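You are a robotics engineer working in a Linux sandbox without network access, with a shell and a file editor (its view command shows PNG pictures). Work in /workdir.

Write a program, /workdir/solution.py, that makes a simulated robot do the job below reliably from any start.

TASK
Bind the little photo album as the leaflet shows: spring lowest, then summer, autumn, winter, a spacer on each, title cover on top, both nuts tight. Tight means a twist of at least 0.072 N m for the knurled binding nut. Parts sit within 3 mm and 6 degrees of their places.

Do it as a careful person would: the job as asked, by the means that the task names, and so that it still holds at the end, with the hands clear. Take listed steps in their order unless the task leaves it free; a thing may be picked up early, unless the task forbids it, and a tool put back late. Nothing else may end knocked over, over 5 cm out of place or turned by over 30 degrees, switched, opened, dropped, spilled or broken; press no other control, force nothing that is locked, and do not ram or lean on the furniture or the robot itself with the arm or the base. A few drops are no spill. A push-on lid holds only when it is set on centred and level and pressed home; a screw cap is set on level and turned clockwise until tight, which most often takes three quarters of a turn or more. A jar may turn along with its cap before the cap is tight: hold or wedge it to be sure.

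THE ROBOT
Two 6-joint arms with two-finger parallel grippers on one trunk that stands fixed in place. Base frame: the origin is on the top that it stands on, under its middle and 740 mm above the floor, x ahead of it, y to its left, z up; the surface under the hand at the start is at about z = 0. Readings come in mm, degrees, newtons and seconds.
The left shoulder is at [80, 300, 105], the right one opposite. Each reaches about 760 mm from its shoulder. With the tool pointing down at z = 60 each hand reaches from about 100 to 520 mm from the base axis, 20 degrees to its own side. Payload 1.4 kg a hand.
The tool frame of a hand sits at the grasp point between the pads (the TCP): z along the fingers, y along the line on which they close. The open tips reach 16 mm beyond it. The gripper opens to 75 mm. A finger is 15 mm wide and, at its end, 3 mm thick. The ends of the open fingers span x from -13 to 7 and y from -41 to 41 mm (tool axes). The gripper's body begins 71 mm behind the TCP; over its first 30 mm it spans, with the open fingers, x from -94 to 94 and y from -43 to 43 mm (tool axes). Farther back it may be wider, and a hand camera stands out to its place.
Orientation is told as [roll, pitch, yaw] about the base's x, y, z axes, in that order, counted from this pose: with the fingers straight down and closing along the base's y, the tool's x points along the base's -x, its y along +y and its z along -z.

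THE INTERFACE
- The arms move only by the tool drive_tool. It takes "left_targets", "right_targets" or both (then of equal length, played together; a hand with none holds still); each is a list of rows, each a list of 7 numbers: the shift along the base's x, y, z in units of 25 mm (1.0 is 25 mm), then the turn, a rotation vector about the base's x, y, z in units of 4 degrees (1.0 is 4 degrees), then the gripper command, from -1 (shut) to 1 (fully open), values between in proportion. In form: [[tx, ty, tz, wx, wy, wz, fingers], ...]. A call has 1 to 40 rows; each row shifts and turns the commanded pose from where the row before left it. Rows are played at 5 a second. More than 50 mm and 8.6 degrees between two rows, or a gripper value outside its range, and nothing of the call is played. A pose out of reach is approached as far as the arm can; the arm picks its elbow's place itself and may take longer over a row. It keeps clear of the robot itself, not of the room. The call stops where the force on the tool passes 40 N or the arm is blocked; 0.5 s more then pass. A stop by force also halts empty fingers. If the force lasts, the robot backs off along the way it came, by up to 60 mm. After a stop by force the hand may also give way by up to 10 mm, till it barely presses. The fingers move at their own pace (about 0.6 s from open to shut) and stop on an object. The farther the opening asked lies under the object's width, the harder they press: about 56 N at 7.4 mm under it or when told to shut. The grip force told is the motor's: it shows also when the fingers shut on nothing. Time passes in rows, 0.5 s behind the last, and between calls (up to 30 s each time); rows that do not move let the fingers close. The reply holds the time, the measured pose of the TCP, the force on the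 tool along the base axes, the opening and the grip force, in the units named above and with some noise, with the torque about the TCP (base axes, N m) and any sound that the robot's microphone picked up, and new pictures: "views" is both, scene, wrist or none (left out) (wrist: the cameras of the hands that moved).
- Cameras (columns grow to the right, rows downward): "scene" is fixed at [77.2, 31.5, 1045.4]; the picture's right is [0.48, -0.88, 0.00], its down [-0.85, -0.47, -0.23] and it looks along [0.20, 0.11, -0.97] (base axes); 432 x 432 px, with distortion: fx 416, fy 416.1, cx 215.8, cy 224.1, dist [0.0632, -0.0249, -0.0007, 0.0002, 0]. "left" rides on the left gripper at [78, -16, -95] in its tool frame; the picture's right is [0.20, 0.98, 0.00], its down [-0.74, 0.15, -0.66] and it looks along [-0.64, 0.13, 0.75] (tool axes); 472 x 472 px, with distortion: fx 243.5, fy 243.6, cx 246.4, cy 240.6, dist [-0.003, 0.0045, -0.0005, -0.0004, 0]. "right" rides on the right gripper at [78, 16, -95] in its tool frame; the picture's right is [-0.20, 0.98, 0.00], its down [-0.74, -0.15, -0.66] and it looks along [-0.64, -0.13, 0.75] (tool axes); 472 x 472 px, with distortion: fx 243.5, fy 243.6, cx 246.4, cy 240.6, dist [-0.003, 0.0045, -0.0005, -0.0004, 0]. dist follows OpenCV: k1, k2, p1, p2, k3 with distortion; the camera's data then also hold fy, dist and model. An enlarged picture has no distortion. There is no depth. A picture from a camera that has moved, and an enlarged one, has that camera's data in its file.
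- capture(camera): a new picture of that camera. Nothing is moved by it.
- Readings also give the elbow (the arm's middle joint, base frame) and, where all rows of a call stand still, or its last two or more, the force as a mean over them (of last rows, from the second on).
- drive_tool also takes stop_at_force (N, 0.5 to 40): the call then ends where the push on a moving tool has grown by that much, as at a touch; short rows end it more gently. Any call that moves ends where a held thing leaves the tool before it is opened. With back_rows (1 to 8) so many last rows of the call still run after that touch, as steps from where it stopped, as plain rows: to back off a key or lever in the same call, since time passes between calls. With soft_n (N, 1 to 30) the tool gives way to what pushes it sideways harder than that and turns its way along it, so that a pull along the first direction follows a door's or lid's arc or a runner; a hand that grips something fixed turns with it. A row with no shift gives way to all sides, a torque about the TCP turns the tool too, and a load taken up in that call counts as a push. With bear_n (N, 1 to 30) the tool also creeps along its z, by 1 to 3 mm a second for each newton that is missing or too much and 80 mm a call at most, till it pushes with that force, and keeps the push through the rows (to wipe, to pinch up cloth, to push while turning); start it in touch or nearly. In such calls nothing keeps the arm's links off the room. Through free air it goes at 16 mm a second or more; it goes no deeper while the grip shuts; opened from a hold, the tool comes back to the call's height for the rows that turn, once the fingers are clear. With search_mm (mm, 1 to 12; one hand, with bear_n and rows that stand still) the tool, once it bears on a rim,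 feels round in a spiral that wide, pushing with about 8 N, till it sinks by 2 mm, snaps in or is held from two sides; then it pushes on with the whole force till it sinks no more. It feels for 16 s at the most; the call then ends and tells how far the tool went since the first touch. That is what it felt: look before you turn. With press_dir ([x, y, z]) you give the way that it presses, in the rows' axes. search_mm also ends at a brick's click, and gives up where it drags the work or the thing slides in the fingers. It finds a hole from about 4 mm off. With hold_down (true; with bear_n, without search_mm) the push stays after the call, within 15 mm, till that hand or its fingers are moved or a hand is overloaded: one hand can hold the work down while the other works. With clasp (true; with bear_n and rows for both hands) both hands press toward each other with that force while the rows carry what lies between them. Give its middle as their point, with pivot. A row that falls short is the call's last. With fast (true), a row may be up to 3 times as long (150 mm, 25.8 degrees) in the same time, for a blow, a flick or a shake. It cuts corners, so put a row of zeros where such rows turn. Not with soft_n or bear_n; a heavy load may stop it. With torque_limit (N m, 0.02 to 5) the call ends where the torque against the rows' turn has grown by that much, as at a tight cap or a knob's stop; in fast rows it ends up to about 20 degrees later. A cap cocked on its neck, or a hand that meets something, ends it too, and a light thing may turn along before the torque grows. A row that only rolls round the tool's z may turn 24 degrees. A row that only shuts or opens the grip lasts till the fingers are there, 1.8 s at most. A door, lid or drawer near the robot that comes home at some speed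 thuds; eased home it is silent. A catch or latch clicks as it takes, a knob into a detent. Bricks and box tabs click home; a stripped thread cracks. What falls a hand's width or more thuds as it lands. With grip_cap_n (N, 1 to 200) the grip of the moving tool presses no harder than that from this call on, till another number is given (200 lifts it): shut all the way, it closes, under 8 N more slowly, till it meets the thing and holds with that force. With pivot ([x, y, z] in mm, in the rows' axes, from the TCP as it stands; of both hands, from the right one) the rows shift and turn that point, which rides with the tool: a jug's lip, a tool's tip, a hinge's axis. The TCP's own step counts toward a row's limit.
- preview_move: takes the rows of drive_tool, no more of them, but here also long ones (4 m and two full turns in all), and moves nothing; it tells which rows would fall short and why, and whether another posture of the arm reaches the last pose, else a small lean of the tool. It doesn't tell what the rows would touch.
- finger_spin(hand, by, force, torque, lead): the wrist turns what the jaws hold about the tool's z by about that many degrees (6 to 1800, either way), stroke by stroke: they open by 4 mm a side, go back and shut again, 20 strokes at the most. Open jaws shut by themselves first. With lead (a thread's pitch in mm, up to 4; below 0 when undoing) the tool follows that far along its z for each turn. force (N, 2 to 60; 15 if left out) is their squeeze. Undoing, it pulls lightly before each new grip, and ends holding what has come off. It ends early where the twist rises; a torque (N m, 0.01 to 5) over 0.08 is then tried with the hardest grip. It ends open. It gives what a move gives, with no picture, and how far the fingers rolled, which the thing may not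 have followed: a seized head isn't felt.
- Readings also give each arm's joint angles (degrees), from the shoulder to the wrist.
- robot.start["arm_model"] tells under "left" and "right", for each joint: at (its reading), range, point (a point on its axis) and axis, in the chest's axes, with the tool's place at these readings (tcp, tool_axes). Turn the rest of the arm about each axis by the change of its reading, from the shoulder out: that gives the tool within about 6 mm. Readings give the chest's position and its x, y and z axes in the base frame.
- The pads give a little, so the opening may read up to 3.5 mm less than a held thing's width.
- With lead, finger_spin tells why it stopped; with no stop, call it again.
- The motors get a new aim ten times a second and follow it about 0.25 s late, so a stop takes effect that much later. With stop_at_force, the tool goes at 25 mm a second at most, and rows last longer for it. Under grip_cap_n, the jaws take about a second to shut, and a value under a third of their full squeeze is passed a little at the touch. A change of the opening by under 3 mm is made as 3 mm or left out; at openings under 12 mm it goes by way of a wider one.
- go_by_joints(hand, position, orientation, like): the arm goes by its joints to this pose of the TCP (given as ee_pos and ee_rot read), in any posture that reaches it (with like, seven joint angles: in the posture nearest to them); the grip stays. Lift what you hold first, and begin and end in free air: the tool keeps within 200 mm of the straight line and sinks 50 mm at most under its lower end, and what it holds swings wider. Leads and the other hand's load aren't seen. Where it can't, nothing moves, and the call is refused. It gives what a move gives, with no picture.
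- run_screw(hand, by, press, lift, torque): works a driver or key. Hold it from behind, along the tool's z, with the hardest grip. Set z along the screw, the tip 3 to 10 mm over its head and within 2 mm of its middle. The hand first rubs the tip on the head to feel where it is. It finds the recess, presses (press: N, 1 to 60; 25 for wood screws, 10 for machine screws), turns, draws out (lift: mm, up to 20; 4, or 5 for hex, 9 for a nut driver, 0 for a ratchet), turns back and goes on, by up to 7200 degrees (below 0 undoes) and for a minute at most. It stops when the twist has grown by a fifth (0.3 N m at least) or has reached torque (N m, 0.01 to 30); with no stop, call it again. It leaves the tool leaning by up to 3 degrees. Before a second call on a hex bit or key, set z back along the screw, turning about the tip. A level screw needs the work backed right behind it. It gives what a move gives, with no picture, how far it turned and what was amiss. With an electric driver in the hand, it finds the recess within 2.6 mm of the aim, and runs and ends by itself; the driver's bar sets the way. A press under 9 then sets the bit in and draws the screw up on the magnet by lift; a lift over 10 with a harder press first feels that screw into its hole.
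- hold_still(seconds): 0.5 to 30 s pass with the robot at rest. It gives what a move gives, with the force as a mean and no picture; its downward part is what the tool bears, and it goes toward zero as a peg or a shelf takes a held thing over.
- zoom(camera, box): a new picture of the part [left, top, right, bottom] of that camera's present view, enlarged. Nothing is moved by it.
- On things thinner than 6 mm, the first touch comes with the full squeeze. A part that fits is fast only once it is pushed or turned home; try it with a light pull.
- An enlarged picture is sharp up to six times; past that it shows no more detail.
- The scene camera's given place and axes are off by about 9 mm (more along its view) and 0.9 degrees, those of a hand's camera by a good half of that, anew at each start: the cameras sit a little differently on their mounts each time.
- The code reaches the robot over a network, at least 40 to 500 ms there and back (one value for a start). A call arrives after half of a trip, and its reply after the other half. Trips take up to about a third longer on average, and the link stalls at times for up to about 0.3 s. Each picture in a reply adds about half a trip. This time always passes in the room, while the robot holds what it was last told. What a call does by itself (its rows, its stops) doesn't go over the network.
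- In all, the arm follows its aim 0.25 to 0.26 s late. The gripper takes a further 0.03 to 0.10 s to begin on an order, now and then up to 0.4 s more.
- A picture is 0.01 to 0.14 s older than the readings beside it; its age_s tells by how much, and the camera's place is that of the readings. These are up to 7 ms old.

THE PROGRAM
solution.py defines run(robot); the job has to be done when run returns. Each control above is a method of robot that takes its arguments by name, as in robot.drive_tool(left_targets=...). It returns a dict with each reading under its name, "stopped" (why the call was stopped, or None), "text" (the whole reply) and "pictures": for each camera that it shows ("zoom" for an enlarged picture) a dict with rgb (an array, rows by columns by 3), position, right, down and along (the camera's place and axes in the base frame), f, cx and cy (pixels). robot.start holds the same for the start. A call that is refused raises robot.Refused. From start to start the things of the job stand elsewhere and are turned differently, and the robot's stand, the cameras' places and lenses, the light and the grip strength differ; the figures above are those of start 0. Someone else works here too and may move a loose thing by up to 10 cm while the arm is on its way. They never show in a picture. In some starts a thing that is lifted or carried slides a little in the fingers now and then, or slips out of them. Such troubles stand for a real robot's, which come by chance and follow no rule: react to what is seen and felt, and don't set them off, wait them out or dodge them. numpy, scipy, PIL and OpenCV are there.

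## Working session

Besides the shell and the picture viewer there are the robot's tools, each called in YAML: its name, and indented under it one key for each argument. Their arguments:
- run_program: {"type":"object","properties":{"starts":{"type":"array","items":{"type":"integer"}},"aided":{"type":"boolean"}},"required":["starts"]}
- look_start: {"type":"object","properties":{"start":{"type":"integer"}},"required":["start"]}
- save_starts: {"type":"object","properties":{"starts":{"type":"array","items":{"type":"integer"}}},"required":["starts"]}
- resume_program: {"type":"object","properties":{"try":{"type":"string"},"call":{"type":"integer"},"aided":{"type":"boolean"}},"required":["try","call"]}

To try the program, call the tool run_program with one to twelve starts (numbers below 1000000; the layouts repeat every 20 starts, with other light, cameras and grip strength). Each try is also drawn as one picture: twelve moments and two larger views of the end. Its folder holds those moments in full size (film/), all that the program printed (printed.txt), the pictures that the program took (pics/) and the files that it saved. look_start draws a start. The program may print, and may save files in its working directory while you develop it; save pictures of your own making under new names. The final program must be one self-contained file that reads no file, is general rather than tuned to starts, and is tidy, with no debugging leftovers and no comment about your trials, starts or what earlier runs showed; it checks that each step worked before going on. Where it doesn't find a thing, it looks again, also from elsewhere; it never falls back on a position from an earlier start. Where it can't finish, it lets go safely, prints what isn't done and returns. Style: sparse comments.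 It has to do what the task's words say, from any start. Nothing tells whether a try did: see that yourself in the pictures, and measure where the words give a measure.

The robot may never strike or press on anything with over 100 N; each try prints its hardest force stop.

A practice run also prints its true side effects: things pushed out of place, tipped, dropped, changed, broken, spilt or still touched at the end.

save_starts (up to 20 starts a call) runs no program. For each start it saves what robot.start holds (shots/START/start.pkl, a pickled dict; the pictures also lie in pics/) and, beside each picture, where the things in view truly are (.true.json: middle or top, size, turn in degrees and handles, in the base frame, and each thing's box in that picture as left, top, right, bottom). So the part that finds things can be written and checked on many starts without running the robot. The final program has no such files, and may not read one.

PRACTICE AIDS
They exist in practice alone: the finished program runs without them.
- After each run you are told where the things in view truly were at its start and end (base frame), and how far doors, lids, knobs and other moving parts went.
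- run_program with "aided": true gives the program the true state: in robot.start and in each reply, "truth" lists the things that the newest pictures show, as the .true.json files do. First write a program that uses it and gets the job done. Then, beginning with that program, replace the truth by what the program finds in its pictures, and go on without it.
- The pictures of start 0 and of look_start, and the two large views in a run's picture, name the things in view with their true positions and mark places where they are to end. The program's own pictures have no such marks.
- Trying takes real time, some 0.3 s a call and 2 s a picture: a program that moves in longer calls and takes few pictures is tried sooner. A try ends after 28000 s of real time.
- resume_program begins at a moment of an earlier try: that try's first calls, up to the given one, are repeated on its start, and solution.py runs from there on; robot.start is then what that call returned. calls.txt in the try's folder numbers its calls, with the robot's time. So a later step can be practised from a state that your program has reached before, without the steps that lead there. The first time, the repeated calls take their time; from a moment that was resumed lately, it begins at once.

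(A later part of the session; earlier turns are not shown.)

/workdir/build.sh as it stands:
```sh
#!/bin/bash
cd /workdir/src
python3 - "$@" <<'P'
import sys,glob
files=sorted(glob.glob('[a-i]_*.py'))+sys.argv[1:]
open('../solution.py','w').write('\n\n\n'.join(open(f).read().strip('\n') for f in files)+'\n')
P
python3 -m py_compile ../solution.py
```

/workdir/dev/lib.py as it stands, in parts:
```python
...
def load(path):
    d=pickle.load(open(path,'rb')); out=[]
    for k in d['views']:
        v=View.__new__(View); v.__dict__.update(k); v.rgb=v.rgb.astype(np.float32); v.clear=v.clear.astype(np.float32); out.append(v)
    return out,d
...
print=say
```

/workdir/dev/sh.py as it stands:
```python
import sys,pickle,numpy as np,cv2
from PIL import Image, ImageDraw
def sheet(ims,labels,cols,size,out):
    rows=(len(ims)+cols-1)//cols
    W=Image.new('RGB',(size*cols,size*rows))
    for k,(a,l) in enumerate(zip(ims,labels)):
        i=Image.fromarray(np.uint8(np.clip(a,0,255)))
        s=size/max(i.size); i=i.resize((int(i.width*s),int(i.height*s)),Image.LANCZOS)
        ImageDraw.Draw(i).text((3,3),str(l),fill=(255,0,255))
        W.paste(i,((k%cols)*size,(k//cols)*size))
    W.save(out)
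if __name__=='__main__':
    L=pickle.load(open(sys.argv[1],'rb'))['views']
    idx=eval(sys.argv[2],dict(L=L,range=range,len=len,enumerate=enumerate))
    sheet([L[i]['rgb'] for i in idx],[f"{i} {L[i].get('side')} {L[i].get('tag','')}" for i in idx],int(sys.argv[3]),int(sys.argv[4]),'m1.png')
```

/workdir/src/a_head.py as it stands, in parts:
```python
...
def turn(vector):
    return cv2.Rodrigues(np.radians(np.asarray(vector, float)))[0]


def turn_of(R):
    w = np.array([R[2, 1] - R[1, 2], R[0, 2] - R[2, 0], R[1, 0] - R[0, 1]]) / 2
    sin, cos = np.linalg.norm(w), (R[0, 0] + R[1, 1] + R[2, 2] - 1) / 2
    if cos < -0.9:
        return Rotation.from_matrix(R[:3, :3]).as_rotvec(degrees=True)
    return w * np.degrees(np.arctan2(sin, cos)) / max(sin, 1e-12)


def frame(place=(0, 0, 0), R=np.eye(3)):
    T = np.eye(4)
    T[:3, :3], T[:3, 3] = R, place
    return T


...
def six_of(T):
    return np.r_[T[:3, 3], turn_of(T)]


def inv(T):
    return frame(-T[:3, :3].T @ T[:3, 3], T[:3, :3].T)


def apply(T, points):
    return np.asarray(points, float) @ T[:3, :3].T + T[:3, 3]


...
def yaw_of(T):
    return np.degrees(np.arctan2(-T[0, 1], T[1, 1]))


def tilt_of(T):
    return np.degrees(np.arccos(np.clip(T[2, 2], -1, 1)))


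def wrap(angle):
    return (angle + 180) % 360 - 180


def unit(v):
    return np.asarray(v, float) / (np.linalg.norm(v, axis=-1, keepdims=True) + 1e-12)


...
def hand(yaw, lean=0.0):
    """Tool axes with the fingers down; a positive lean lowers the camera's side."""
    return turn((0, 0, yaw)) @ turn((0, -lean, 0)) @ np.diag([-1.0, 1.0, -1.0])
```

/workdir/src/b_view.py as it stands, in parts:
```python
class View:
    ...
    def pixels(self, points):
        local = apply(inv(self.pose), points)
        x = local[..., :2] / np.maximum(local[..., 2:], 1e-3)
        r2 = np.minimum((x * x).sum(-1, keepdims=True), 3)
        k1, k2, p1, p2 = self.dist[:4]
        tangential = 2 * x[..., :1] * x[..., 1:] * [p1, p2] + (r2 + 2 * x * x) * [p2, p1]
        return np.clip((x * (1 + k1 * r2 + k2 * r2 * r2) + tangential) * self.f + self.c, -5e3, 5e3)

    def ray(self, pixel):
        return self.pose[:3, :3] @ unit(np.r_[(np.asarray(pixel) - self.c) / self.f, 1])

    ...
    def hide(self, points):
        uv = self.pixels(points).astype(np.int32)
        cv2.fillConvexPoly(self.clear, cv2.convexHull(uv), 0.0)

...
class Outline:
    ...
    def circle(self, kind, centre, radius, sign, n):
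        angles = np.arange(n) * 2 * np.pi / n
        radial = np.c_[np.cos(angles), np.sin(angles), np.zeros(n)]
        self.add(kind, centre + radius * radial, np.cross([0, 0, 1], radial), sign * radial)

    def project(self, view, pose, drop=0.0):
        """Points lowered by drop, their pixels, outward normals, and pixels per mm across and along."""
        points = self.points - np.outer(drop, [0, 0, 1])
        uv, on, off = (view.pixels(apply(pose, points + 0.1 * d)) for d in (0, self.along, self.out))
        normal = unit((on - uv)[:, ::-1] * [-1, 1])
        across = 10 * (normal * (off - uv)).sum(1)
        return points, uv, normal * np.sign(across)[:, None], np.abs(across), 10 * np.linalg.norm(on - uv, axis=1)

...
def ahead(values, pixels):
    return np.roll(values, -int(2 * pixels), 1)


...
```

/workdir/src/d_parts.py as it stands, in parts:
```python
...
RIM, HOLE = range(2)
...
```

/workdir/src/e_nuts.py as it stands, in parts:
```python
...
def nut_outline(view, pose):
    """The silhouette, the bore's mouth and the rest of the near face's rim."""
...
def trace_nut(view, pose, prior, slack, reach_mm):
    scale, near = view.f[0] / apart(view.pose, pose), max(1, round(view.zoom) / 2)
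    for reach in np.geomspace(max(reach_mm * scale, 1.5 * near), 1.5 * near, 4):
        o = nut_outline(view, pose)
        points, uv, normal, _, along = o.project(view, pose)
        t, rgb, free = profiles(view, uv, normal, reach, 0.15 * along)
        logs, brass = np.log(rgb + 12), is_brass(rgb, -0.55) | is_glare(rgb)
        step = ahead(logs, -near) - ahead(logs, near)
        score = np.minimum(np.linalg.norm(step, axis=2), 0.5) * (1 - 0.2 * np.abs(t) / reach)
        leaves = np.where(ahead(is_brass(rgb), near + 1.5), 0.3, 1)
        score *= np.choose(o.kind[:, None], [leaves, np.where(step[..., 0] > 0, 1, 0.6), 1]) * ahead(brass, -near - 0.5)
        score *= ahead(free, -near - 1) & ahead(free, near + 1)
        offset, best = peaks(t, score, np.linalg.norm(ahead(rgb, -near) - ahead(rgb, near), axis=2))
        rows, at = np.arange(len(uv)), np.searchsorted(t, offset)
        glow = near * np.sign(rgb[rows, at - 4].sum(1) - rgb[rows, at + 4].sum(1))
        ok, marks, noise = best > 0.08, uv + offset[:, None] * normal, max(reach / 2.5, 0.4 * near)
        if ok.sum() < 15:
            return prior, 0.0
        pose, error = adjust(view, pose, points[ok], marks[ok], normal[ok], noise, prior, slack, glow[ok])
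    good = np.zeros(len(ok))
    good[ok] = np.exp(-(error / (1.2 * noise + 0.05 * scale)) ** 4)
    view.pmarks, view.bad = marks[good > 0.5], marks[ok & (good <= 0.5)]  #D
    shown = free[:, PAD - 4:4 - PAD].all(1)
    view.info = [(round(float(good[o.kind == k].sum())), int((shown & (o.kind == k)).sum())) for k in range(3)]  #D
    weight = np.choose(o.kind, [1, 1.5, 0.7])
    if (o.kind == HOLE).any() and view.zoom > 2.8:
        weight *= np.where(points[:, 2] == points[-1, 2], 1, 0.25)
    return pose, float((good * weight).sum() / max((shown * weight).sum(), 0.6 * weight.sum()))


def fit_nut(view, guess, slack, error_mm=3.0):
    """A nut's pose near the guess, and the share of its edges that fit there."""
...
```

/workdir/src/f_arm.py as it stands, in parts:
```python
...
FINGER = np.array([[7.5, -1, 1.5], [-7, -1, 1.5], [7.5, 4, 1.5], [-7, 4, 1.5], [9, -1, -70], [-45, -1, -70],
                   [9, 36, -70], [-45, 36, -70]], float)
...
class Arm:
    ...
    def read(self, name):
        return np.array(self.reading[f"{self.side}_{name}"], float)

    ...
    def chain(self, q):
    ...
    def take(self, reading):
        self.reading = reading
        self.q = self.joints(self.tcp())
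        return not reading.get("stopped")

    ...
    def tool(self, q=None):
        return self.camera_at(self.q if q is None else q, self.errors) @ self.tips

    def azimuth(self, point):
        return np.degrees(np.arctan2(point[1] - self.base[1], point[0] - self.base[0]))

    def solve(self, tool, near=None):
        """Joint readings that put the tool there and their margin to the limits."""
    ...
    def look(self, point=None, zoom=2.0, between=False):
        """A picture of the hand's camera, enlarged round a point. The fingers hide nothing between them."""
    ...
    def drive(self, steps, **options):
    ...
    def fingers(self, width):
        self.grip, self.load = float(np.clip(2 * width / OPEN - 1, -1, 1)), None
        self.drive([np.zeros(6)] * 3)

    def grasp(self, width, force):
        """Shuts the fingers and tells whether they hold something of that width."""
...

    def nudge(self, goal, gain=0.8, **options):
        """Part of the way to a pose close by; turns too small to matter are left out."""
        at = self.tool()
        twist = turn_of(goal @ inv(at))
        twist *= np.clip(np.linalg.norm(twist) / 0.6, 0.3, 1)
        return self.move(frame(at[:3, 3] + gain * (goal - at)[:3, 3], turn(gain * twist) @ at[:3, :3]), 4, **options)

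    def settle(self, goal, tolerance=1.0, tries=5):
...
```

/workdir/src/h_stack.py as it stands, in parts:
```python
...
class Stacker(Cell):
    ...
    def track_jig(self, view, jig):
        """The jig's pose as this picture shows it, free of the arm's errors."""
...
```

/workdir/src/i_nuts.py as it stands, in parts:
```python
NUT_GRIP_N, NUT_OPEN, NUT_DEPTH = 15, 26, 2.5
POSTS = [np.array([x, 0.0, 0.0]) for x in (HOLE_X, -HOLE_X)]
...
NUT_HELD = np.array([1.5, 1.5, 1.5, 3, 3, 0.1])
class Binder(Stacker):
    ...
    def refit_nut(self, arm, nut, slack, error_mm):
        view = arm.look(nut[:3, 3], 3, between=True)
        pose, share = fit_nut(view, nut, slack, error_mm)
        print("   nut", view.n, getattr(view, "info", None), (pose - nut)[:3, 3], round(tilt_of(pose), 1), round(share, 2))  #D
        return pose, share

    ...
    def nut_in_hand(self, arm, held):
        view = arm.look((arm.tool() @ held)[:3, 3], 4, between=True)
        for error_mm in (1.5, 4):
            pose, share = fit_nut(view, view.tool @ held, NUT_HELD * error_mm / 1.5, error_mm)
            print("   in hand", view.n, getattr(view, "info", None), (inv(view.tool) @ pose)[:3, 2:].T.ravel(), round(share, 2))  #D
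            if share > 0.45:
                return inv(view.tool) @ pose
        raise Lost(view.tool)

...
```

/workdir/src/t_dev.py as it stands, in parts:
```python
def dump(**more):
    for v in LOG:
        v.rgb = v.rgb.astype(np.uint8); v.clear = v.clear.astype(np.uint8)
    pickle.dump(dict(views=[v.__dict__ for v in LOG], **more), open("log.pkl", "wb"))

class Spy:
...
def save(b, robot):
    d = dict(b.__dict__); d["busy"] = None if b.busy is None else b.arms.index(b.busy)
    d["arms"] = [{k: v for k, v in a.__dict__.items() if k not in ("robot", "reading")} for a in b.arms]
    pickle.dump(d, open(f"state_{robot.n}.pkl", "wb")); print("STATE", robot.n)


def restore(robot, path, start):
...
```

```bash
cd /workdir/dev && cat > t.py <<'E'
from lib import *
V,d=load('../runs/018_start8/log.pkl'); W,_=load('../runs/019_start8/log.pkl'); ims=[]
for v in (V[9],V[10],V[11],V[15],W[3],W[15]):
    pose=v.calls[-1][5][0]; top=apply(pose,(0,0,6)); ray=unit(top-v.pose[:3,3])
    if v.width>20: top=top+ray*(21-top[2])/ray[2]; R=np.eye(3)
    else: t=apply(inv(v.tool),top); r=v.tool[:3,:3].T@ray; top=top+ray*(-9.8-t[2])/r[2]; R=v.tool[:3,:3]@hand(0)
    pose=frame(top,R)@frame((0,0,-6))
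    o=nut_outline(v,pose); pts,uv,nrm,_,_=o.project(v,pose)
    c=v.pixels(pose[:3,3]); w=int(40*v.zoom); s=800/w
    im=cv2.resize(cv2.getRectSubPix(255*(v.rgb/255)**.7,(w,w),(float(c[0]),float(c[1]))),(800,800),interpolation=cv2.INTER_CUBIC)
    for m in uv: cv2.circle(im,tuple(int(x) for x in (m-c+w/2)*s),2,(0,255,255),-1)
    ims.append(im); print(v.n,(inv(v.tool)@pose)[:3,3])
sheet(ims,range(6),3,520,'m1.png')
E
python3 t.py
```

```text
9 [0.76 0.51 8.95]
10 [ 0.4  -0.32 -4.47]
11 [ 0.05  0.36 -3.8 ]
15 [ 0.11  0.44 -3.8 ]
3 [ 0.13  0.5  -3.8 ]
15 [-0.41  0.43 -3.8 ]
```

View /workdir/dev/m1.png

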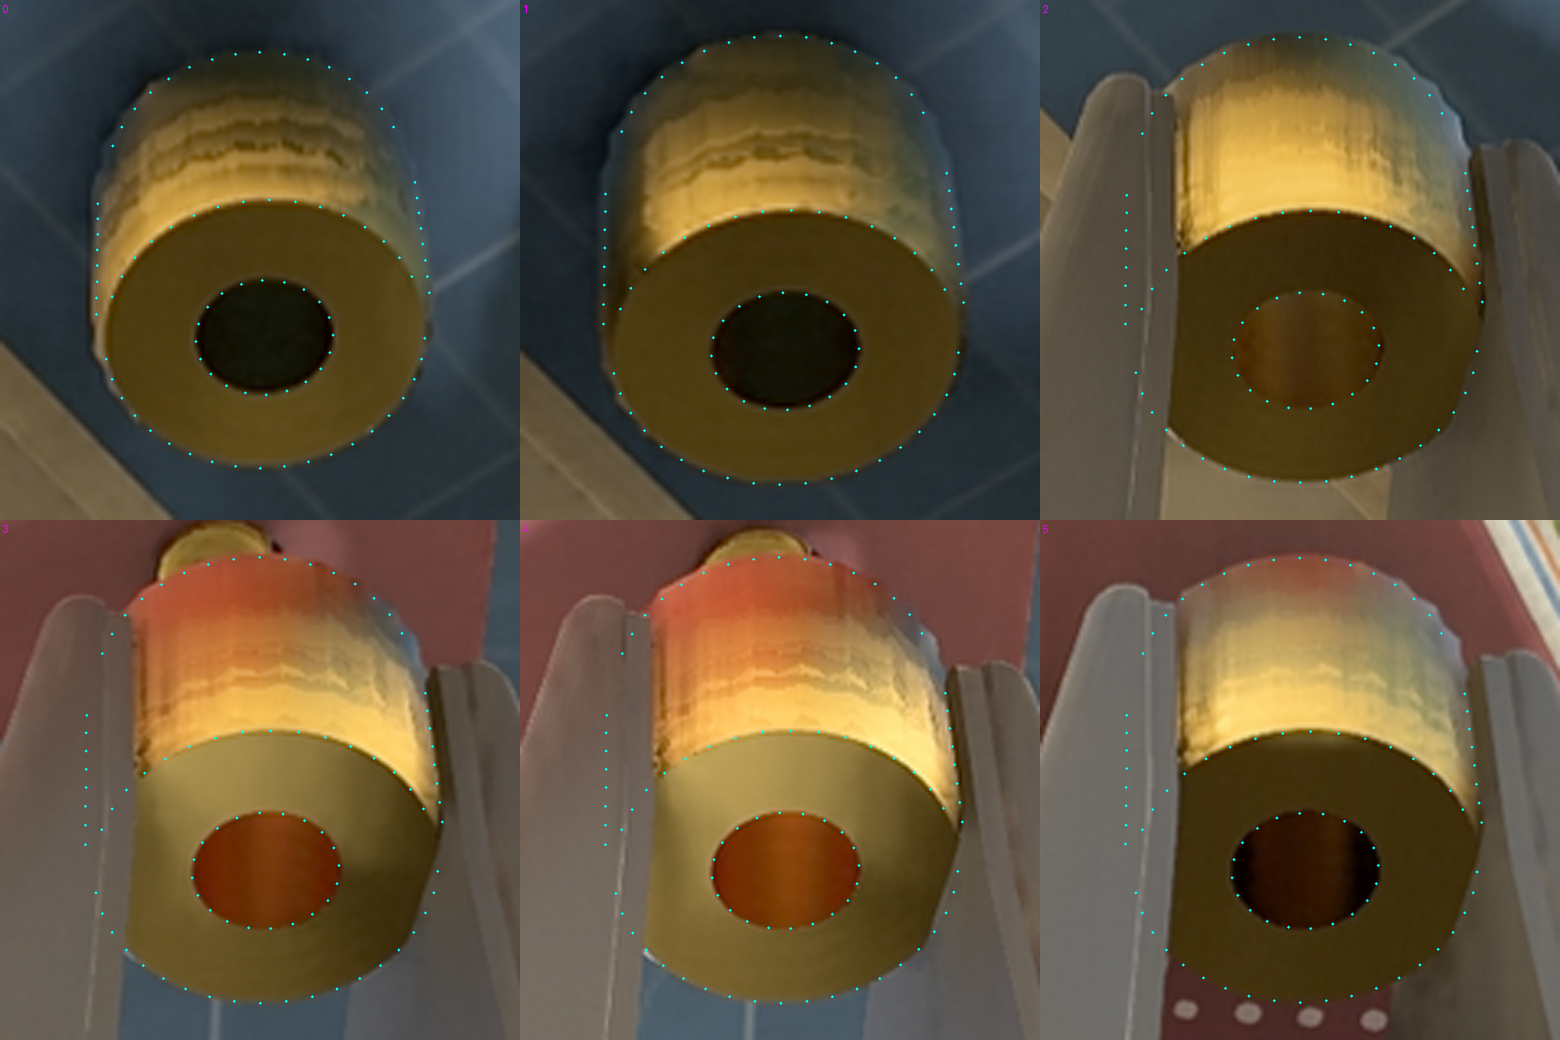

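```bash
cd /workdir && python3 - <<'E'
def sub(p,a,b):
    s=open(p).read(); assert a in s,(p,a); open(p,'w').write(s.replace(a,b))
e='src/e_nuts.py'; n='src/i_nuts.py'
sub(e,'''        score *= np.choose(o.kind[:, None], [leaves, np.where(step[..., 0] > 0, 1, 0.6), 1]) * ahead(brass, -near - 0.5)
''','''        score *= np.choose(o.kind[:, None], [leaves, np.where(step[..., 0] > 0, 1, 0.6), 1])
        mirrors = (points[:, 2] != points[-1, 2]) & (o.kind == HOLE).any() & (reach < 0.9 * scale)
        score *= np.maximum(ahead(brass, -near - 0.5), 0.8 * mirrors[:, None])
''')
sub(e,'''    if (o.kind == HOLE).any() and view.zoom > 2.8:
        weight *= np.where(points[:, 2] == points[-1, 2], 1, 0.25)
''','')
sub(e,'0.6 * weight.sum()))','0.5 * weight.sum()))')
sub(n,'''view = arm.look((arm.tool() @ held)[:3, 3], 4, between=True)''','''view = arm.look((arm.tool() @ held)[:3, 3], 4)''')
sub(n,'''view = arm.look(nut[:3, 3], 3, between=True)''','''view = arm.look(nut[:3, 3], 3)''')
E
cd dev; cat > t.py <<'E'
from lib import *
V,d=load('../runs/018_start8/log.pkl'); W,_=load('../runs/019_start8/log.pkl'); X,_=load('../runs/017_start8/log.pkl')
for v in (V[9],V[10],V[11],V[12],V[15],V[21],W[3],W[9],W[11],W[15],X[3],X[4],X[5],X[6],X[8],X[9]):
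    for side in (1,-1): v.hide(apply(v.tool,(FINGER+[0,v.width/2,0])*[1,side,1]))
    pose=v.calls[-1][5][0]
    for k in range(6): pose,share=fit_nut(v,pose,NUT_HELD,1.5)
    print(v.n,(inv(v.tool)@pose)[:3,2:].T.ravel(),pose[:3,3],round(share,2),v.info)
E
python3 t.py;  python3 tn.py | grep -v -e none -e survey | awk '{print}' | cut -c1-100 | sed -n '1~4p'
```

```text
9 [ 0.    0.01 -1.    0.66  0.48  9.21] [239.85  74.58  14.74] 0.96 [(48, 52), (20, 20), (16, 16)]
10 [-0.01 -0.01 -1.    0.23 -0.17 -4.13] [240.66  75.04  14.65] 0.93 [(46, 52), (20, 20), (16, 16)]
11 [-0.01  0.   -1.    0.73  0.29 -4.53] [240.29  75.88  35.32] 0.97 [(16, 14), (16, 14), (8, 6)]
12 [-0.01  0.   -1.    0.65  0.32 -4.38] [321.27 243.87  65.61] 0.87 [(15, 14), (14, 14), (7, 6)]
15 [-0.01  0.01 -1.    0.84  0.31 -4.71] [319.59 245.43  52.47] 0.89 [(15, 14), (14, 14), (8, 6)]
21 [ 0.05  0.02 -1.   -2.82  1.09 -0.27] [322.86 244.1   43.47] 0.75 [(6, 15), (16, 14), (7, 7)]
3 [-0.01  0.02 -1.    0.62  0.24 -4.41] [320.4  244.33  50.33] 0.82 [(11, 15), (15, 14), (7, 7)]
9 [-0.01  0.01 -1.    0.43  0.28 -4.7 ] [322.32 243.71  44.76] 0.91 [(15, 14), (15, 14), (7, 6)]
11 [ 0.09  0.01 -1.   -5.41  1.63  2.2 ] [327.19 240.25  37.64] 0.81 [(9, 15), (16, 15), (7, 7)]
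15 [ 0.12  0.02 -0.99 -5.07  1.37  1.31] [320.06 239.84  38.07] 0.86 [(11, 15), (16, 15), (8, 7)]
3 [-0.87  0.02  0.5  -0.88 -0.61 11.36] [202.71   9.93   7.34] 0.86 [(47, 52), (16, 20), (12, 16)]
4 [-0.87  0.02  0.49  1.72  0.7  -2.67] [202.65  10.21   7.16] 0.81 [(39, 52), (18, 20), (13, 16)]
5 [-0.87  0.02  0.49  2.01  0.75 -2.9 ] [202.26  10.15   6.51] 0.77 [(39, 52), (16, 20), (12, 16)]
6 [-0.87  0.01  0.5   2.2   0.76 -3.18] [201.01   9.92   6.65] 0.81 [(42, 52), (16, 20), (13, 16)]
8 [-0.87 -0.02  0.49 -2.38  0.01 -3.52] [194.45  28.     9.78] 0.96 [(15, 14), (17, 16), (6, 5)]
9 [-0.87  0.    0.49 -2.7   0.26 -3.07] [241.89  76.88  33.73] 0.96 [(14, 14), (18, 16), (6, 5)]
5 15 [-2.2 -2.5  2. ] 178 true 177.0 0.91 [(48, 52), (20, 20), (12, 18)] [(0.41, 142)]
5 19 [-1.2 -2.8  1.8] 178 true 177.0 0.95 [(49, 52), (20, 20), (16, 18)] [(0.46, 77)]
5 23 [-0.6 -1.4  3.1] 92 true 92.0 0.83 [(40, 52), (18, 20), (18, 18)] [(0.54, 179)]
8 18 [ 0.6 -0.9  0.4] S true S 0.92 [(47, 54), (20, 20), (18, 18)] [(0.53, 53)]
8 22 [-1.8 -1.2  1.9] 172 true 177.0 0.9 [(49, 52), (0, 0), (13, 18)] [(0.57, 'S')]
8 26 [ 0.1 -0.8  0.7] 172 true 177.0 0.72 [(36, 52), (14, 20), (16, 18)] [(0.48, 155)]
9 17 [ 0.2 -3.1  1.3] S true S 0.89 [(47, 52), (20, 20), (11, 18)] [(0.45, 147)]
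14 17 [-1.2 -1.6  3.5] 87 true 88.0 0.96 [(50, 52), (0, 0), (0, 0)] [(0.45, 2)]
15 18 [ 0.1 -1.9 -0. ] S true S 0.92 [(45, 52), (20, 20), (18, 18)] [(0.59, 77)]
15 22 [-0.3 -2.7  1.8] S true S 0.95 [(51, 52), (20, 20), (12, 18)] [(0.59, 35)]
4 21 [ 0.3 -1.2 -0.9] S true S 0.89 [(46, 52), (20, 20), (11, 18)] [(0.68, 150)]
4 25 [ 1.3 -2.3 -0.7] S true S 0.89 [(44, 52), (20, 20), (15, 18)] [(0.44, 28)]
```

```bash
cd /workdir && cat > src/x_nut.py <<'E'
def run(robot):
    robot = Spy(robot)
    b = restore(robot, "/workdir/runs/019_start8/state_499.pkl", 8)
    try:
        post = POSTS[0]; arm = b.arms[0]; jig = b.seen; z = 45.0
        for k in range(6):
            r = robot.finger_spin(hand=arm.side, by=360, force=15, torque=0.11, lead=0.8)
            arm.take(r); arm.load = None
            print({k: v for k, v in r.items() if not k.startswith(("left", "right", "text", "chest"))}, arm.read("ee_pos"), arm.read("ee_rot"), arm.read("grip_width"), arm.read("force"), arm.read("torque"))
            v = arm.look(); jig = b.track_jig(v, jig)
            nut, share = b.refit_nut(arm, jig @ frame(post + [0, 0, z]), np.array([.3, .3, 4, 1, 1, .1]), 3)
            print(six_of(inv(jig) @ nut), (inv(jig) @ arm.tool())[:3, 3], 180 - tilt_of(arm.tool()))
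            z = (inv(jig) @ nut)[2, 3]
            save(b, robot)
            if share < 0.5 or r["stopped"]: break
    finally:
        dump(jig=b.jig)
E
./build.sh t_dev.py x_nut.py
```

```text
(no output)
```

resume_program:
  try: "019_start8"
  call: 499

```text
start 8: the program ran to its end; ended at 1124 s after 15 calls; force stops 0; side effects: none; picture: runs/020_start8/film.png
truly, at the start (base frame, mm): green album page middle [337.0, -60.0, 20.0], turned -91.0 degrees; spacer strip middle [417.0, 271.0, 19.0], turned -90.0 degrees; yellow album page middle [408.0, 463.0, 20.0], turned -90.0 degrees; spacer strip middle [417.0, 213.0, 19.0], turned -90.0 degrees; orange album page middle [424.0, -61.0, 20.0], turned -91.0 degrees; spacer strip middle [417.0, 155.0, 19.0], turned -90.0 degrees; blue album page middle [321.0, 464.0, 20.0], turned -90.0 degrees; spacer strip middle [417.0, 97.0, 19.0], turned -90.0 degrees; title cover middle [234.0, 464.0, 19.0], turned -90.0 degrees; knurled binding nut middle [277.0, -144.0, 15.0], turned -23.0 degrees; knurled binding nut middle [208.0, 12.0, 6.0], turned 87.0 degrees; blue craft board middle [337.0, -60.0, 9.0], turned -91.0 degrees; blue craft board middle [321.0, 464.0, 9.0], turned -90.0 degrees; blue craft board middle [342.0, 184.0, 9.0], turned -90.0 degrees; back cover middle [302.0, 184.0, 26.0], turned -90.0 degrees
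truly, at the end (base frame, mm): green album page middle [301.0, 179.0, 14.0], turned -90.0 degrees; spacer strip middle [301.0, 242.0, 15.0], turned -90.0 degrees; yellow album page middle [301.0, 179.0, 19.0], turned -90.0 degrees; spacer strip middle [302.0, 242.0, 20.0], turned -90.0 degrees; orange album page middle [301.0, 179.0, 24.0], turned -90.0 degrees; spacer strip middle [302.0, 242.0, 25.0], turned -90.0 degrees; blue album page middle [301.0, 179.0, 29.0], turned -90.0 degrees; spacer strip middle [301.0, 242.0, 30.0], turned -90.0 degrees; title cover middle [301.0, 179.0, 33.0], turned -90.0 degrees; knurled binding nut middle [277.0, -144.0, 15.0], turned -23.0 degrees; knurled binding nut middle [320.0, 242.0, 45.0], turned -162.0 degrees; back cover middle [301.0, 179.0, 26.0], turned -90.0 degrees; blue craft board middle [341.0, 180.0, 9.0], turned -90.0 degrees; blue craft board middle [321.0, 464.0, 9.0], turned -90.0 degrees; leaflet middle [607.0, 184.0, 133.0], turned -90.0 degrees; blue craft board middle [337.0, -60.0, 9.0], turned -91.0 degrees
```

```bash
cd /workdir; cat runs/020_start8/trace.txt | cut -c1-330
```

```text
{'stopped': None, 'time': 856.5, 'stops so far': 1, 'fingers rolled': 101.0, 'strokes': 4, 'pictures': {}} [322.1 240.7  52.3] [  -0.2   -1.4 -138. ] 74.5 [ 0.1 -0.7  1. ] [ 0.   -0.02  0.04]
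   jig 0 ([199, 186], [40, 61], 0.99, 0.06) [ 0.44 -0.37  0.28  0.05  0.08 -0.11]
   nut 1 [(48, 52), (20, 20), (16, 16)] [ 0.3  -0.23  0.07] 0.5 0.95
[19.31 -0.22 45.07  0.38 -0.07  0.  ] [19.31 -1.73 34.86] 1.9401613244383782
STATE 502
{'stopped': None, 'time': 923.7, 'stops so far': 1, 'fingers rolled': 2.0, 'strokes': 2, 'pictures': {}} [319.6 239.2  51.4] [  -1.4    1.  -140.3] 74.5 [0.8 0.3 0.4] [0.02 0.   0.01]
   jig 2 ([191, 193], [34, 63], 0.99, 0.06) [-1.55 -2.88 -0.12 -0.06  0.01  0.25]
   nut 3 [(46, 52), (20, 20), (16, 16)] [ 0.48 -0.62  0.16] 0.5 0.93
[19.49 -0.61 45.23  0.5  -0.06  0.  ] [18.77  0.51 34.01] 2.4355808069798
STATE 505
{'stopped': None, 'time': 996.0, 'stops so far': 1, 'fingers rolled': 2.0, 'strokes': 2, 'pictures': {}} [316.8 241.   52. ] [  -2.2    1.6 -140.4] 75.1 [-0.1  0.1 -0.1] [0.08 0.02 0.03]
   jig 4 ([189, 193], [31, 62], 0.98, 0.06) [-0.46 -1.43 -0.11 -0.06  0.01  0.01]
   nut 5 [(45, 52), (20, 20), (16, 16)] [ 0.54 -0.65  0.09] 0.4 0.92
[19.55 -0.64 45.32  0.45 -0.15 -0.  ] [16.39  4.07 34.82] 3.410710089668669
STATE 508
{'stopped': None, 'time': 1064.7, 'stops so far': 1, 'fingers rolled': 2.0, 'strokes': 2, 'pictures': {}} [316.6 233.1  63.6] [  -3.1    2.  -142.7] 75.1 [-0.6  1.3  0. ] [ 0.01  0.05 -0.01]
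   jig 6 ([225, 214], [43, 65], 0.98, 0.05) [ 0.08 -0.1   0.38  0.1   0.01  0.02]
   nut 7 [(46, 52), (20, 20), (16, 16)] [ 0.62 -0.51  0.31] 0.5 0.94
[19.63 -0.49 45.62  0.42 -0.22 -0.  ] [16.1  -3.56 46.39] 4.474877394948436
STATE 511
{'stopped': 'the grip shut on nothing', 'time': 1123.2, 'stops so far': 1, 'fingers rolled': 0.0, 'strokes': 0, 'pictures': {}} [310.5 223.5  63.7] [  -3.1    2.7 -145.6] 0.0 [ 0.8  0.5 -0.1] [ 0.01  0.02 -0.01]
   jig 8 ([224, 227], [33, 80], 0.99, 0.05) [ 0.39  0.16 -0.28  0.03 -0.05  0.02]
   nut 9 [(35, 43), (20, 20), (16, 16)] [ 0.59 -0.65 -0.36] 0.8 0.91
[19.61 -0.64 45.26  0.38 -0.68 -0.  ] [ 10.51 -12.83  46.53] 4.828714561785034
STATE 514
```

```bash
cd /workdir && python3 - <<'E'
def sub(p,a,b):
    s=open(p).read(); assert a in s,(p,a); open(p,'w').write(s.replace(a,b))
sub('src/f_arm.py','''    def nudge(self''','''    def twist(self, place, yaw, sink=0.0, **options):
        """Turns the upright tool about a place until it has that yaw from the arm's own direction."""
        start = wrap(yaw_of(self.tool()) - self.azimuth(place))
        first, q, tcps = self.tool(), self.q, [self.chain(self.q)[0]]
        n = 2 + int(abs(yaw - start) / 6.5)
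        lean = turn_of(first[:3, :3] @ hand(self.azimuth(place) + start).T)
        for s in np.arange(1, n + 1) / n:
            rest = max(0.0, 1 - 4 * s)
            R = turn(rest * lean) @ hand(self.azimuth(place) + start + s * (yaw - start))
            q, margin = self.solve(frame(place + rest * (first[:3, 3] - place) - [0, 0, s * sink], R), q)
            if margin < 0:
                break
            tcps.append(self.chain(q)[0])
        steps = [np.r_[b[:3, 3] - a[:3, 3], turn_of(b @ inv(a))] for a, b in zip(tcps, tcps[1:])]
        return self.drive(steps + [np.zeros(6)] * 2, **options)

    def nudge(self''')
E
cat > src/x_nut.py <<'E'
def run(robot):
    robot = Spy(robot)
    b = restore(robot, "/workdir/runs/019_start8/state_499.pkl", 8)
    try:
        post = POSTS[0]; arm = b.arms[0]; jig = b.seen; z = 45.0
        place = arm.tool()[:3, 3]
        for k in range(16):
            ok = arm.twist(place, -95, 1.0, torque_limit=0.2)
            r = arm.reading
            print("TURN", ok, {k: v for k, v in r.items() if not k.startswith(("left", "right", "text", "chest", "truth"))}, arm.read("ee_rot"), arm.read("grip_width"), arm.read("force"), arm.read("torque"), arm.tool()[:3, 3] - place)
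            arm.fingers(NUT_OPEN)
            arm.twist(place, 95)
            v = arm.look(); jig = b.track_jig(v, jig)
            print([t for t in str(robot.capture(camera="scene").get("truth")).split("{") if "nut" in t][-2:] if k % 3 == 0 or not ok else "")
            nut, share = b.refit_nut(arm, jig @ frame(post + [0, 0, z]), np.array([.5, .5, 4, 1, 1, .1]), 3)
            print(six_of(inv(jig) @ nut), (arm.tool() - nut)[:3, 3], 180 - tilt_of(arm.tool()), six_of(inv(b.jig) @ jig))
            z = (inv(jig) @ nut)[2, 3]
            b.seen = jig
            save(b, robot)
            if share < 0.5 or not ok: break
            place = nut[:3, 3] - [0, 0, NUT_DEPTH]
            arm.settle(frame(place, hand(arm.azimuth(place) + 95)), 1.2, 2)
            if not arm.grasp(13.5, 15): break
    finally:
        dump(jig=b.jig)
E
./build.sh t_dev.py x_nut.py
```

```text
(no output)
```

resume_program:
  try: "019_start8"
  call: 499
  aided: true

```text
start 8: the program ran to its end; ended at 1135 s after 128 calls; force stops 0; side effects: book nut is still touched; picture: runs/021_start8/film.png
truly, at the start (base frame, mm): green album page middle [337.0, -60.0, 20.0], turned -91.0 degrees; spacer strip middle [417.0, 271.0, 19.0], turned -90.0 degrees; yellow album page middle [408.0, 463.0, 20.0], turned -90.0 degrees; spacer strip middle [417.0, 213.0, 19.0], turned -90.0 degrees; orange album page middle [424.0, -61.0, 20.0], turned -91.0 degrees; spacer strip middle [417.0, 155.0, 19.0], turned -90.0 degrees; blue album page middle [321.0, 464.0, 20.0], turned -90.0 degrees; spacer strip middle [417.0, 97.0, 19.0], turned -90.0 degrees; title cover middle [234.0, 464.0, 19.0], turned -90.0 degrees; knurled binding nut middle [277.0, -144.0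, 15.0], turned -23.0 degrees; knurled binding nut middle [208.0, 12.0, 6.0], turned 87.0 degrees; blue craft board middle [337.0, -60.0, 9.0], turned -91.0 degrees; blue craft board middle [321.0, 464.0, 9.0], turned -90.0 degrees; blue craft board middle [342.0, 184.0, 9.0], turned -90.0 degrees; back cover middle [302.0, 184.0, 26.0], turned -90.0 degrees
truly, at the end (base frame, mm): green album page middle [302.0, 185.0, 14.0], turned -91.0 degrees; spacer strip middle [303.0, 248.0, 15.0], turned -91.0 degrees; yellow album page middle [302.0, 185.0, 19.0], turned -91.0 degrees; spacer strip middle [303.0, 248.0, 20.0], turned -91.0 degrees; orange album page middle [302.0, 185.0, 24.0], turned -91.0 degrees; spacer strip middle [303.0, 248.0, 25.0], turned -91.0 degrees; blue album page middle [302.0, 185.0, 29.0], turned -91.0 degrees; spacer strip middle [303.0, 248.0, 30.0], turned -90.0 degrees; title cover middle [302.0, 185.0, 33.0], turned -90.0 degrees; knurled binding nut middle [277.0, -144.0, 15.0], turned -23.0 degrees; knurled binding nut middle [322.0, 247.0, 41.0], turned -50.0 degrees; back cover middle [302.0, 185.0, 26.0], turned -91.0 degrees; blue craft board middle [342.0, 184.0, 9.0], turned -90.0 degrees; blue craft board middle [321.0, 464.0, 9.0], turned -90.0 degrees; leaflet middle [607.0, 184.0, 133.0], turned -90.0 degrees; blue craft board middle [337.0, -60.0, 9.0], turned -91.0 degrees
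```

```bash
cd /workdir; grep -v -e settle -e "   jig" -e "   nut" -e width -e '^$' runs/021_start8/trace.txt | cut -c1-330
```

```text
TURN True {'stopped': None, 'time': 781.1, 'stops so far': 1, 'pictures': {}} [   0.9   -0.4 -106.4] 12.5 [-0.6 -1.1  5. ] [-0.09  0.08  0.06] [-1.75 -0.21 -0.49]
["'name': 'knurled binding nut', 'centre': [277.0, -144.0, 15.0], 'size': [14.0, 14.0, 12.0], 'yaw': -23.0, 'tilt': 0, 'foot_top_z': [9.0, 21.0]}, ", "'name': 'knurled binding nut', 'centre': [321.0, 247.0, 45.0], 'size': [14.0, 14.0, 12.0], 'yaw': -127.0, 'tilt': 0, 'foot_top_z': [39.0, 51.0]}, "]
[18.73 -0.18 45.1  -0.38 -0.35 -0.  ] [  4.84   1.47 -11.49] 0.8283473410560589 [ 0.28  0.21  0.2   0.03 -0.02  0.12]
STATE 505
TURN True {'stopped': None, 'time': 804.9, 'stops so far': 1, 'pictures': {}} [  -0.2   -0.1 -106.3] 12.5 [ 1.5  0.2 -0.7] [0.02 0.   0.04] [-0.3  -0.95 -0.87]
[19.3  -0.18 44.76 -0.31 -0.41  0.  ] [ 0.23 -2.39 -0.57] 0.5815315264091225 [ 0.31  0.66 -0.08  0.09 -0.02  0.15]
STATE 513
TURN True {'stopped': None, 'time': 825.6, 'stops so far': 1, 'pictures': {}} [  -0.2   -0.8 -106.1] 12.5 [ 0.8 -0.7  1.9] [-0.01 -0.03 -0.01] [-0.71  0.1  -0.08]
[19.34  0.46 44.56 -0.4  -0.34  0.  ] [ 2.1  -1.73 -3.24] 0.7814252607490744 [ 0.51  0.84  0.04  0.04 -0.02  0.17]
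STATE 520
TURN True {'stopped': None, 'time': 846.5, 'stops so far': 1, 'pictures': {}} [   0.2   -1.3 -105.9] 12.5 [0.9 0.  1.1] [-0.03  0.01  0.03] [-1.12 -0.54 -0.06]
["'name': 'knurled binding nut', 'centre': [277.0, -144.0, 15.0], 'size': [14.0, 14.0, 12.0], 'yaw': -23.0, 'tilt': 0, 'foot_top_z': [9.0, 21.0]}, ", "'name': 'knurled binding nut', 'centre': [322.0, 247.0, 44.0], 'size': [14.0, 14.0, 12.0], 'yaw': 52.0, 'tilt': 0, 'foot_top_z': [38.0, 50.0]}, "]
[19.2   0.45 44.19 -0.38 -0.29  0.  ] [ 0.85 -0.28 -3.19] 1.0019231311773638 [ 0.52  0.9  -0.16  0.11 -0.04  0.18]
STATE 528
TURN True {'stopped': None, 'time': 868.9, 'stops so far': 1, 'pictures': {}} [   0.1   -0.9 -105.9] 12.5 [-0.1  0.1  1.1] [-0.03 -0.01  0.02] [-0.95 -1.3  -0.37]
[19.35  0.45 43.83 -0.32 -0.34  0.  ] [ 2.83 -1.55 -3.59] 0.46786047805511544 [ 0.15  0.72 -0.05  0.09  0.01  0.17]
STATE 536
TURN True {'stopped': None, 'time': 890.9, 'stops so far': 1, 'pictures': {}} [   0.    -1.1 -105.9] 12.5 [-2.3 -0.3  0.5] [ 0.04 -0.09  0.05] [-1.02 -0.28 -0.4 ]
[19.35  0.48 43.36 -0.36 -0.33  0.  ] [ 0.49 -1.22 -2.88] 0.692056423064713 [ 0.41  1.03  0.15  0.08 -0.02  0.18]
STATE 544
TURN True {'stopped': None, 'time': 911.3, 'stops so far': 1, 'pictures': {}} [   0.    -1.4 -105.5] 12.5 [ 0.2 -1.   1.8] [-0.02  0.    0.02] [-1.01 -1.62 -0.15]
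["'name': 'knurled binding nut', 'centre': [277.0, -144.0, 15.0], 'size': [14.0, 14.0, 12.0], 'yaw': -23.0, 'tilt': 0, 'foot_top_z': [9.0, 21.0]}, ", "'name': 'knurled binding nut', 'centre': [322.0, 247.0, 43.0], 'size': [14.0, 14.0, 12.0], 'yaw': -127.0, 'tilt': 0, 'foot_top_z': [37.0, 49.0]}, "]
[19.35  0.49 42.9  -0.33 -0.36  0.  ] [ 1.95 -0.62 -4.27] 0.5352206818110119 [ 0.38  0.91  0.07  0.12 -0.01  0.12]
STATE 552
TURN True {'stopped': None, 'time': 932.3, 'stops so far': 1, 'pictures': {}} [   0.    -0.9 -105.7] 12.5 [ 0.7 -0.4  0.9] [-0.04  0.02  0.07] [-1.2  -1.01 -0.69]
[19.35  0.55 42.45 -0.39 -0.31  0.  ] [ 1.64 -1.38 -2.72] 0.5094245100927992 [ 0.42  0.93  0.1   0.14 -0.02  0.14]
STATE 559
TURN True {'stopped': None, 'time': 954.8, 'stops so far': 1, 'pictures': {}} [   0.1   -1.2 -105.7] 12.5 [ 1.9 -0.9  1.1] [0.   0.03 0.01] [-1.05 -1.17 -0.29]
[19.31  0.61 41.98 -0.37 -0.18  0.  ] [ 1.67 -1.87 -3.94] 0.8039694175586476 [ 0.34  0.89  0.17  0.12 -0.02  0.13]
STATE 567
TURN True {'stopped': None, 'time': 975.5, 'stops so far': 1, 'pictures': {}} [   0.1   -1.3 -106. ] 12.5 [ 2.8 -1.7  1. ] [0.03 0.02 0.06] [-1.15 -1.14 -0.21]
["'name': 'knurled binding nut', 'centre': [277.0, -144.0, 15.0], 'size': [14.0, 14.0, 12.0], 'yaw': -23.0, 'tilt': 0, 'foot_top_z': [9.0, 21.0]}, ", "'name': 'knurled binding nut', 'centre': [322.0, 248.0, 42.0], 'size': [14.0, 14.0, 12.0], 'yaw': 52.0, 'tilt': 0, 'foot_top_z': [36.0, 48.0]}, "]
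[19.3   0.6  41.58 -0.3  -0.04 -0.  ] [ 1.13 -1.17 -3.69] 0.6300879810299023 [ 0.45  1.01  0.09  0.08 -0.02  0.17]
STATE 575
TURN True {'stopped': None, 'time': 997.8, 'stops so far': 1, 'pictures': {}} [  -0.3   -1.5 -105.7] 12.5 [ 0.4 -0.1  0.8] [-0.03 -0.04  0.04] [-0.67 -1.33 -0.17]
[19.26  0.69 41.05 -0.25  0.05 -0.  ] [ 0.83 -0.32 -3.36] 0.5520879588952425 [ 0.44  1.08 -0.08  0.11 -0.01  0.07]
STATE 583
TURN True {'stopped': None, 'time': 1019.7, 'stops so far': 1, 'pictures': {}} [   0.    -1.3 -105.7] 12.5 [0.4 0.1 0.2] [-0.07 -0.01  0.02] [-1.13 -1.67 -0.21]
[19.38  0.06 41.22 -1.16 -0.24 -0.  ] [ 2.03 -1.13 -2.8 ] 0.3849878270177669 [0.52 1.05 0.02 0.12 0.   0.13]
STATE 591
TURN True {'stopped': None, 'time': 1045.6, 'stops so far': 1, 'pictures': {}} [  -0.1   -0.7 -106. ] 12.5 [0.5 0.1 0. ] [-0.01  0.01  0.02] [-0.67  0.14 -0.43]
["'name': 'knurled binding nut', 'centre': [277.0, -144.0, 15.0], 'size': [14.0, 14.0, 12.0], 'yaw': -23.0, 'tilt': 0, 'foot_top_z': [9.0, 21.0]}, ", "'name': 'knurled binding nut', 'centre': [322.0, 247.0, 41.0], 'size': [14.0, 14.0, 12.0], 'yaw': -41.0, 'tilt': 0, 'foot_top_z': [35.0, 47.0]}, "]
[19.15  0.28 40.86 -0.84 -0.01 -0.  ] [ 0.76 -2.22 -2.81] 0.4811766947167655 [ 0.63  0.88 -0.    0.1  -0.01  0.09]
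STATE 600
TURN True {'stopped': None, 'time': 1070.5, 'stops so far': 1, 'pictures': {}} [  -0.2   -0.6 -105.7] 12.8 [0.  0.1 0.5] [-0.03  0.04  0.04] [-0.55 -0.09 -0.53]
[19.3   0.14 40.67 -0.76 -0.01 -0.  ] [ 1.46 -1.39 -3.23] 0.4841843320999999 [ 0.58  0.88  0.02  0.1  -0.02  0.05]
STATE 608
TURN True {'stopped': None, 'time': 1095.9, 'stops so far': 1, 'pictures': {}} [  -0.4   -0.7 -105.7] 13.0 [ 0.8 -0.4  1.1] [-0.05  0.    0.03] [-0.9  -0.14 -0.25]
[19.32  0.08 40.75 -0.84 -0.12  0.  ] [ 1.19 -2.11 -4.28] 0.6551897268099935 [ 0.49  1.24 -0.05  0.13 -0.01  0.1 ]
STATE 616
TURN True {'stopped': None, 'time': 1121.0, 'stops so far': 1, 'pictures': {}} [  -0.2   -0.6 -105.7] 13.0 [1.4 0.2 0.3] [ 0.01  0.06 -0.01] [-0.48  0.45 -0.06]
["'name': 'knurled binding nut', 'centre': [277.0, -144.0, 15.0], 'size': [14.0, 14.0, 12.0], 'yaw': -23.0, 'tilt': 0, 'foot_top_z': [9.0, 21.0]}, ", "'name': 'knurled binding nut', 'centre': [322.0, 247.0, 41.0], 'size': [14.0, 14.0, 12.0], 'yaw': -50.0, 'tilt': 0, 'foot_top_z': [35.0, 47.0]}, "]
[19.2   0.19 40.63 -0.66 -0.07  0.  ] [ 1.62 -1.71 -2.63] 0.560528998874247 [ 0.64  1.42 -0.07  0.12 -0.02  0.08]
STATE 625
```

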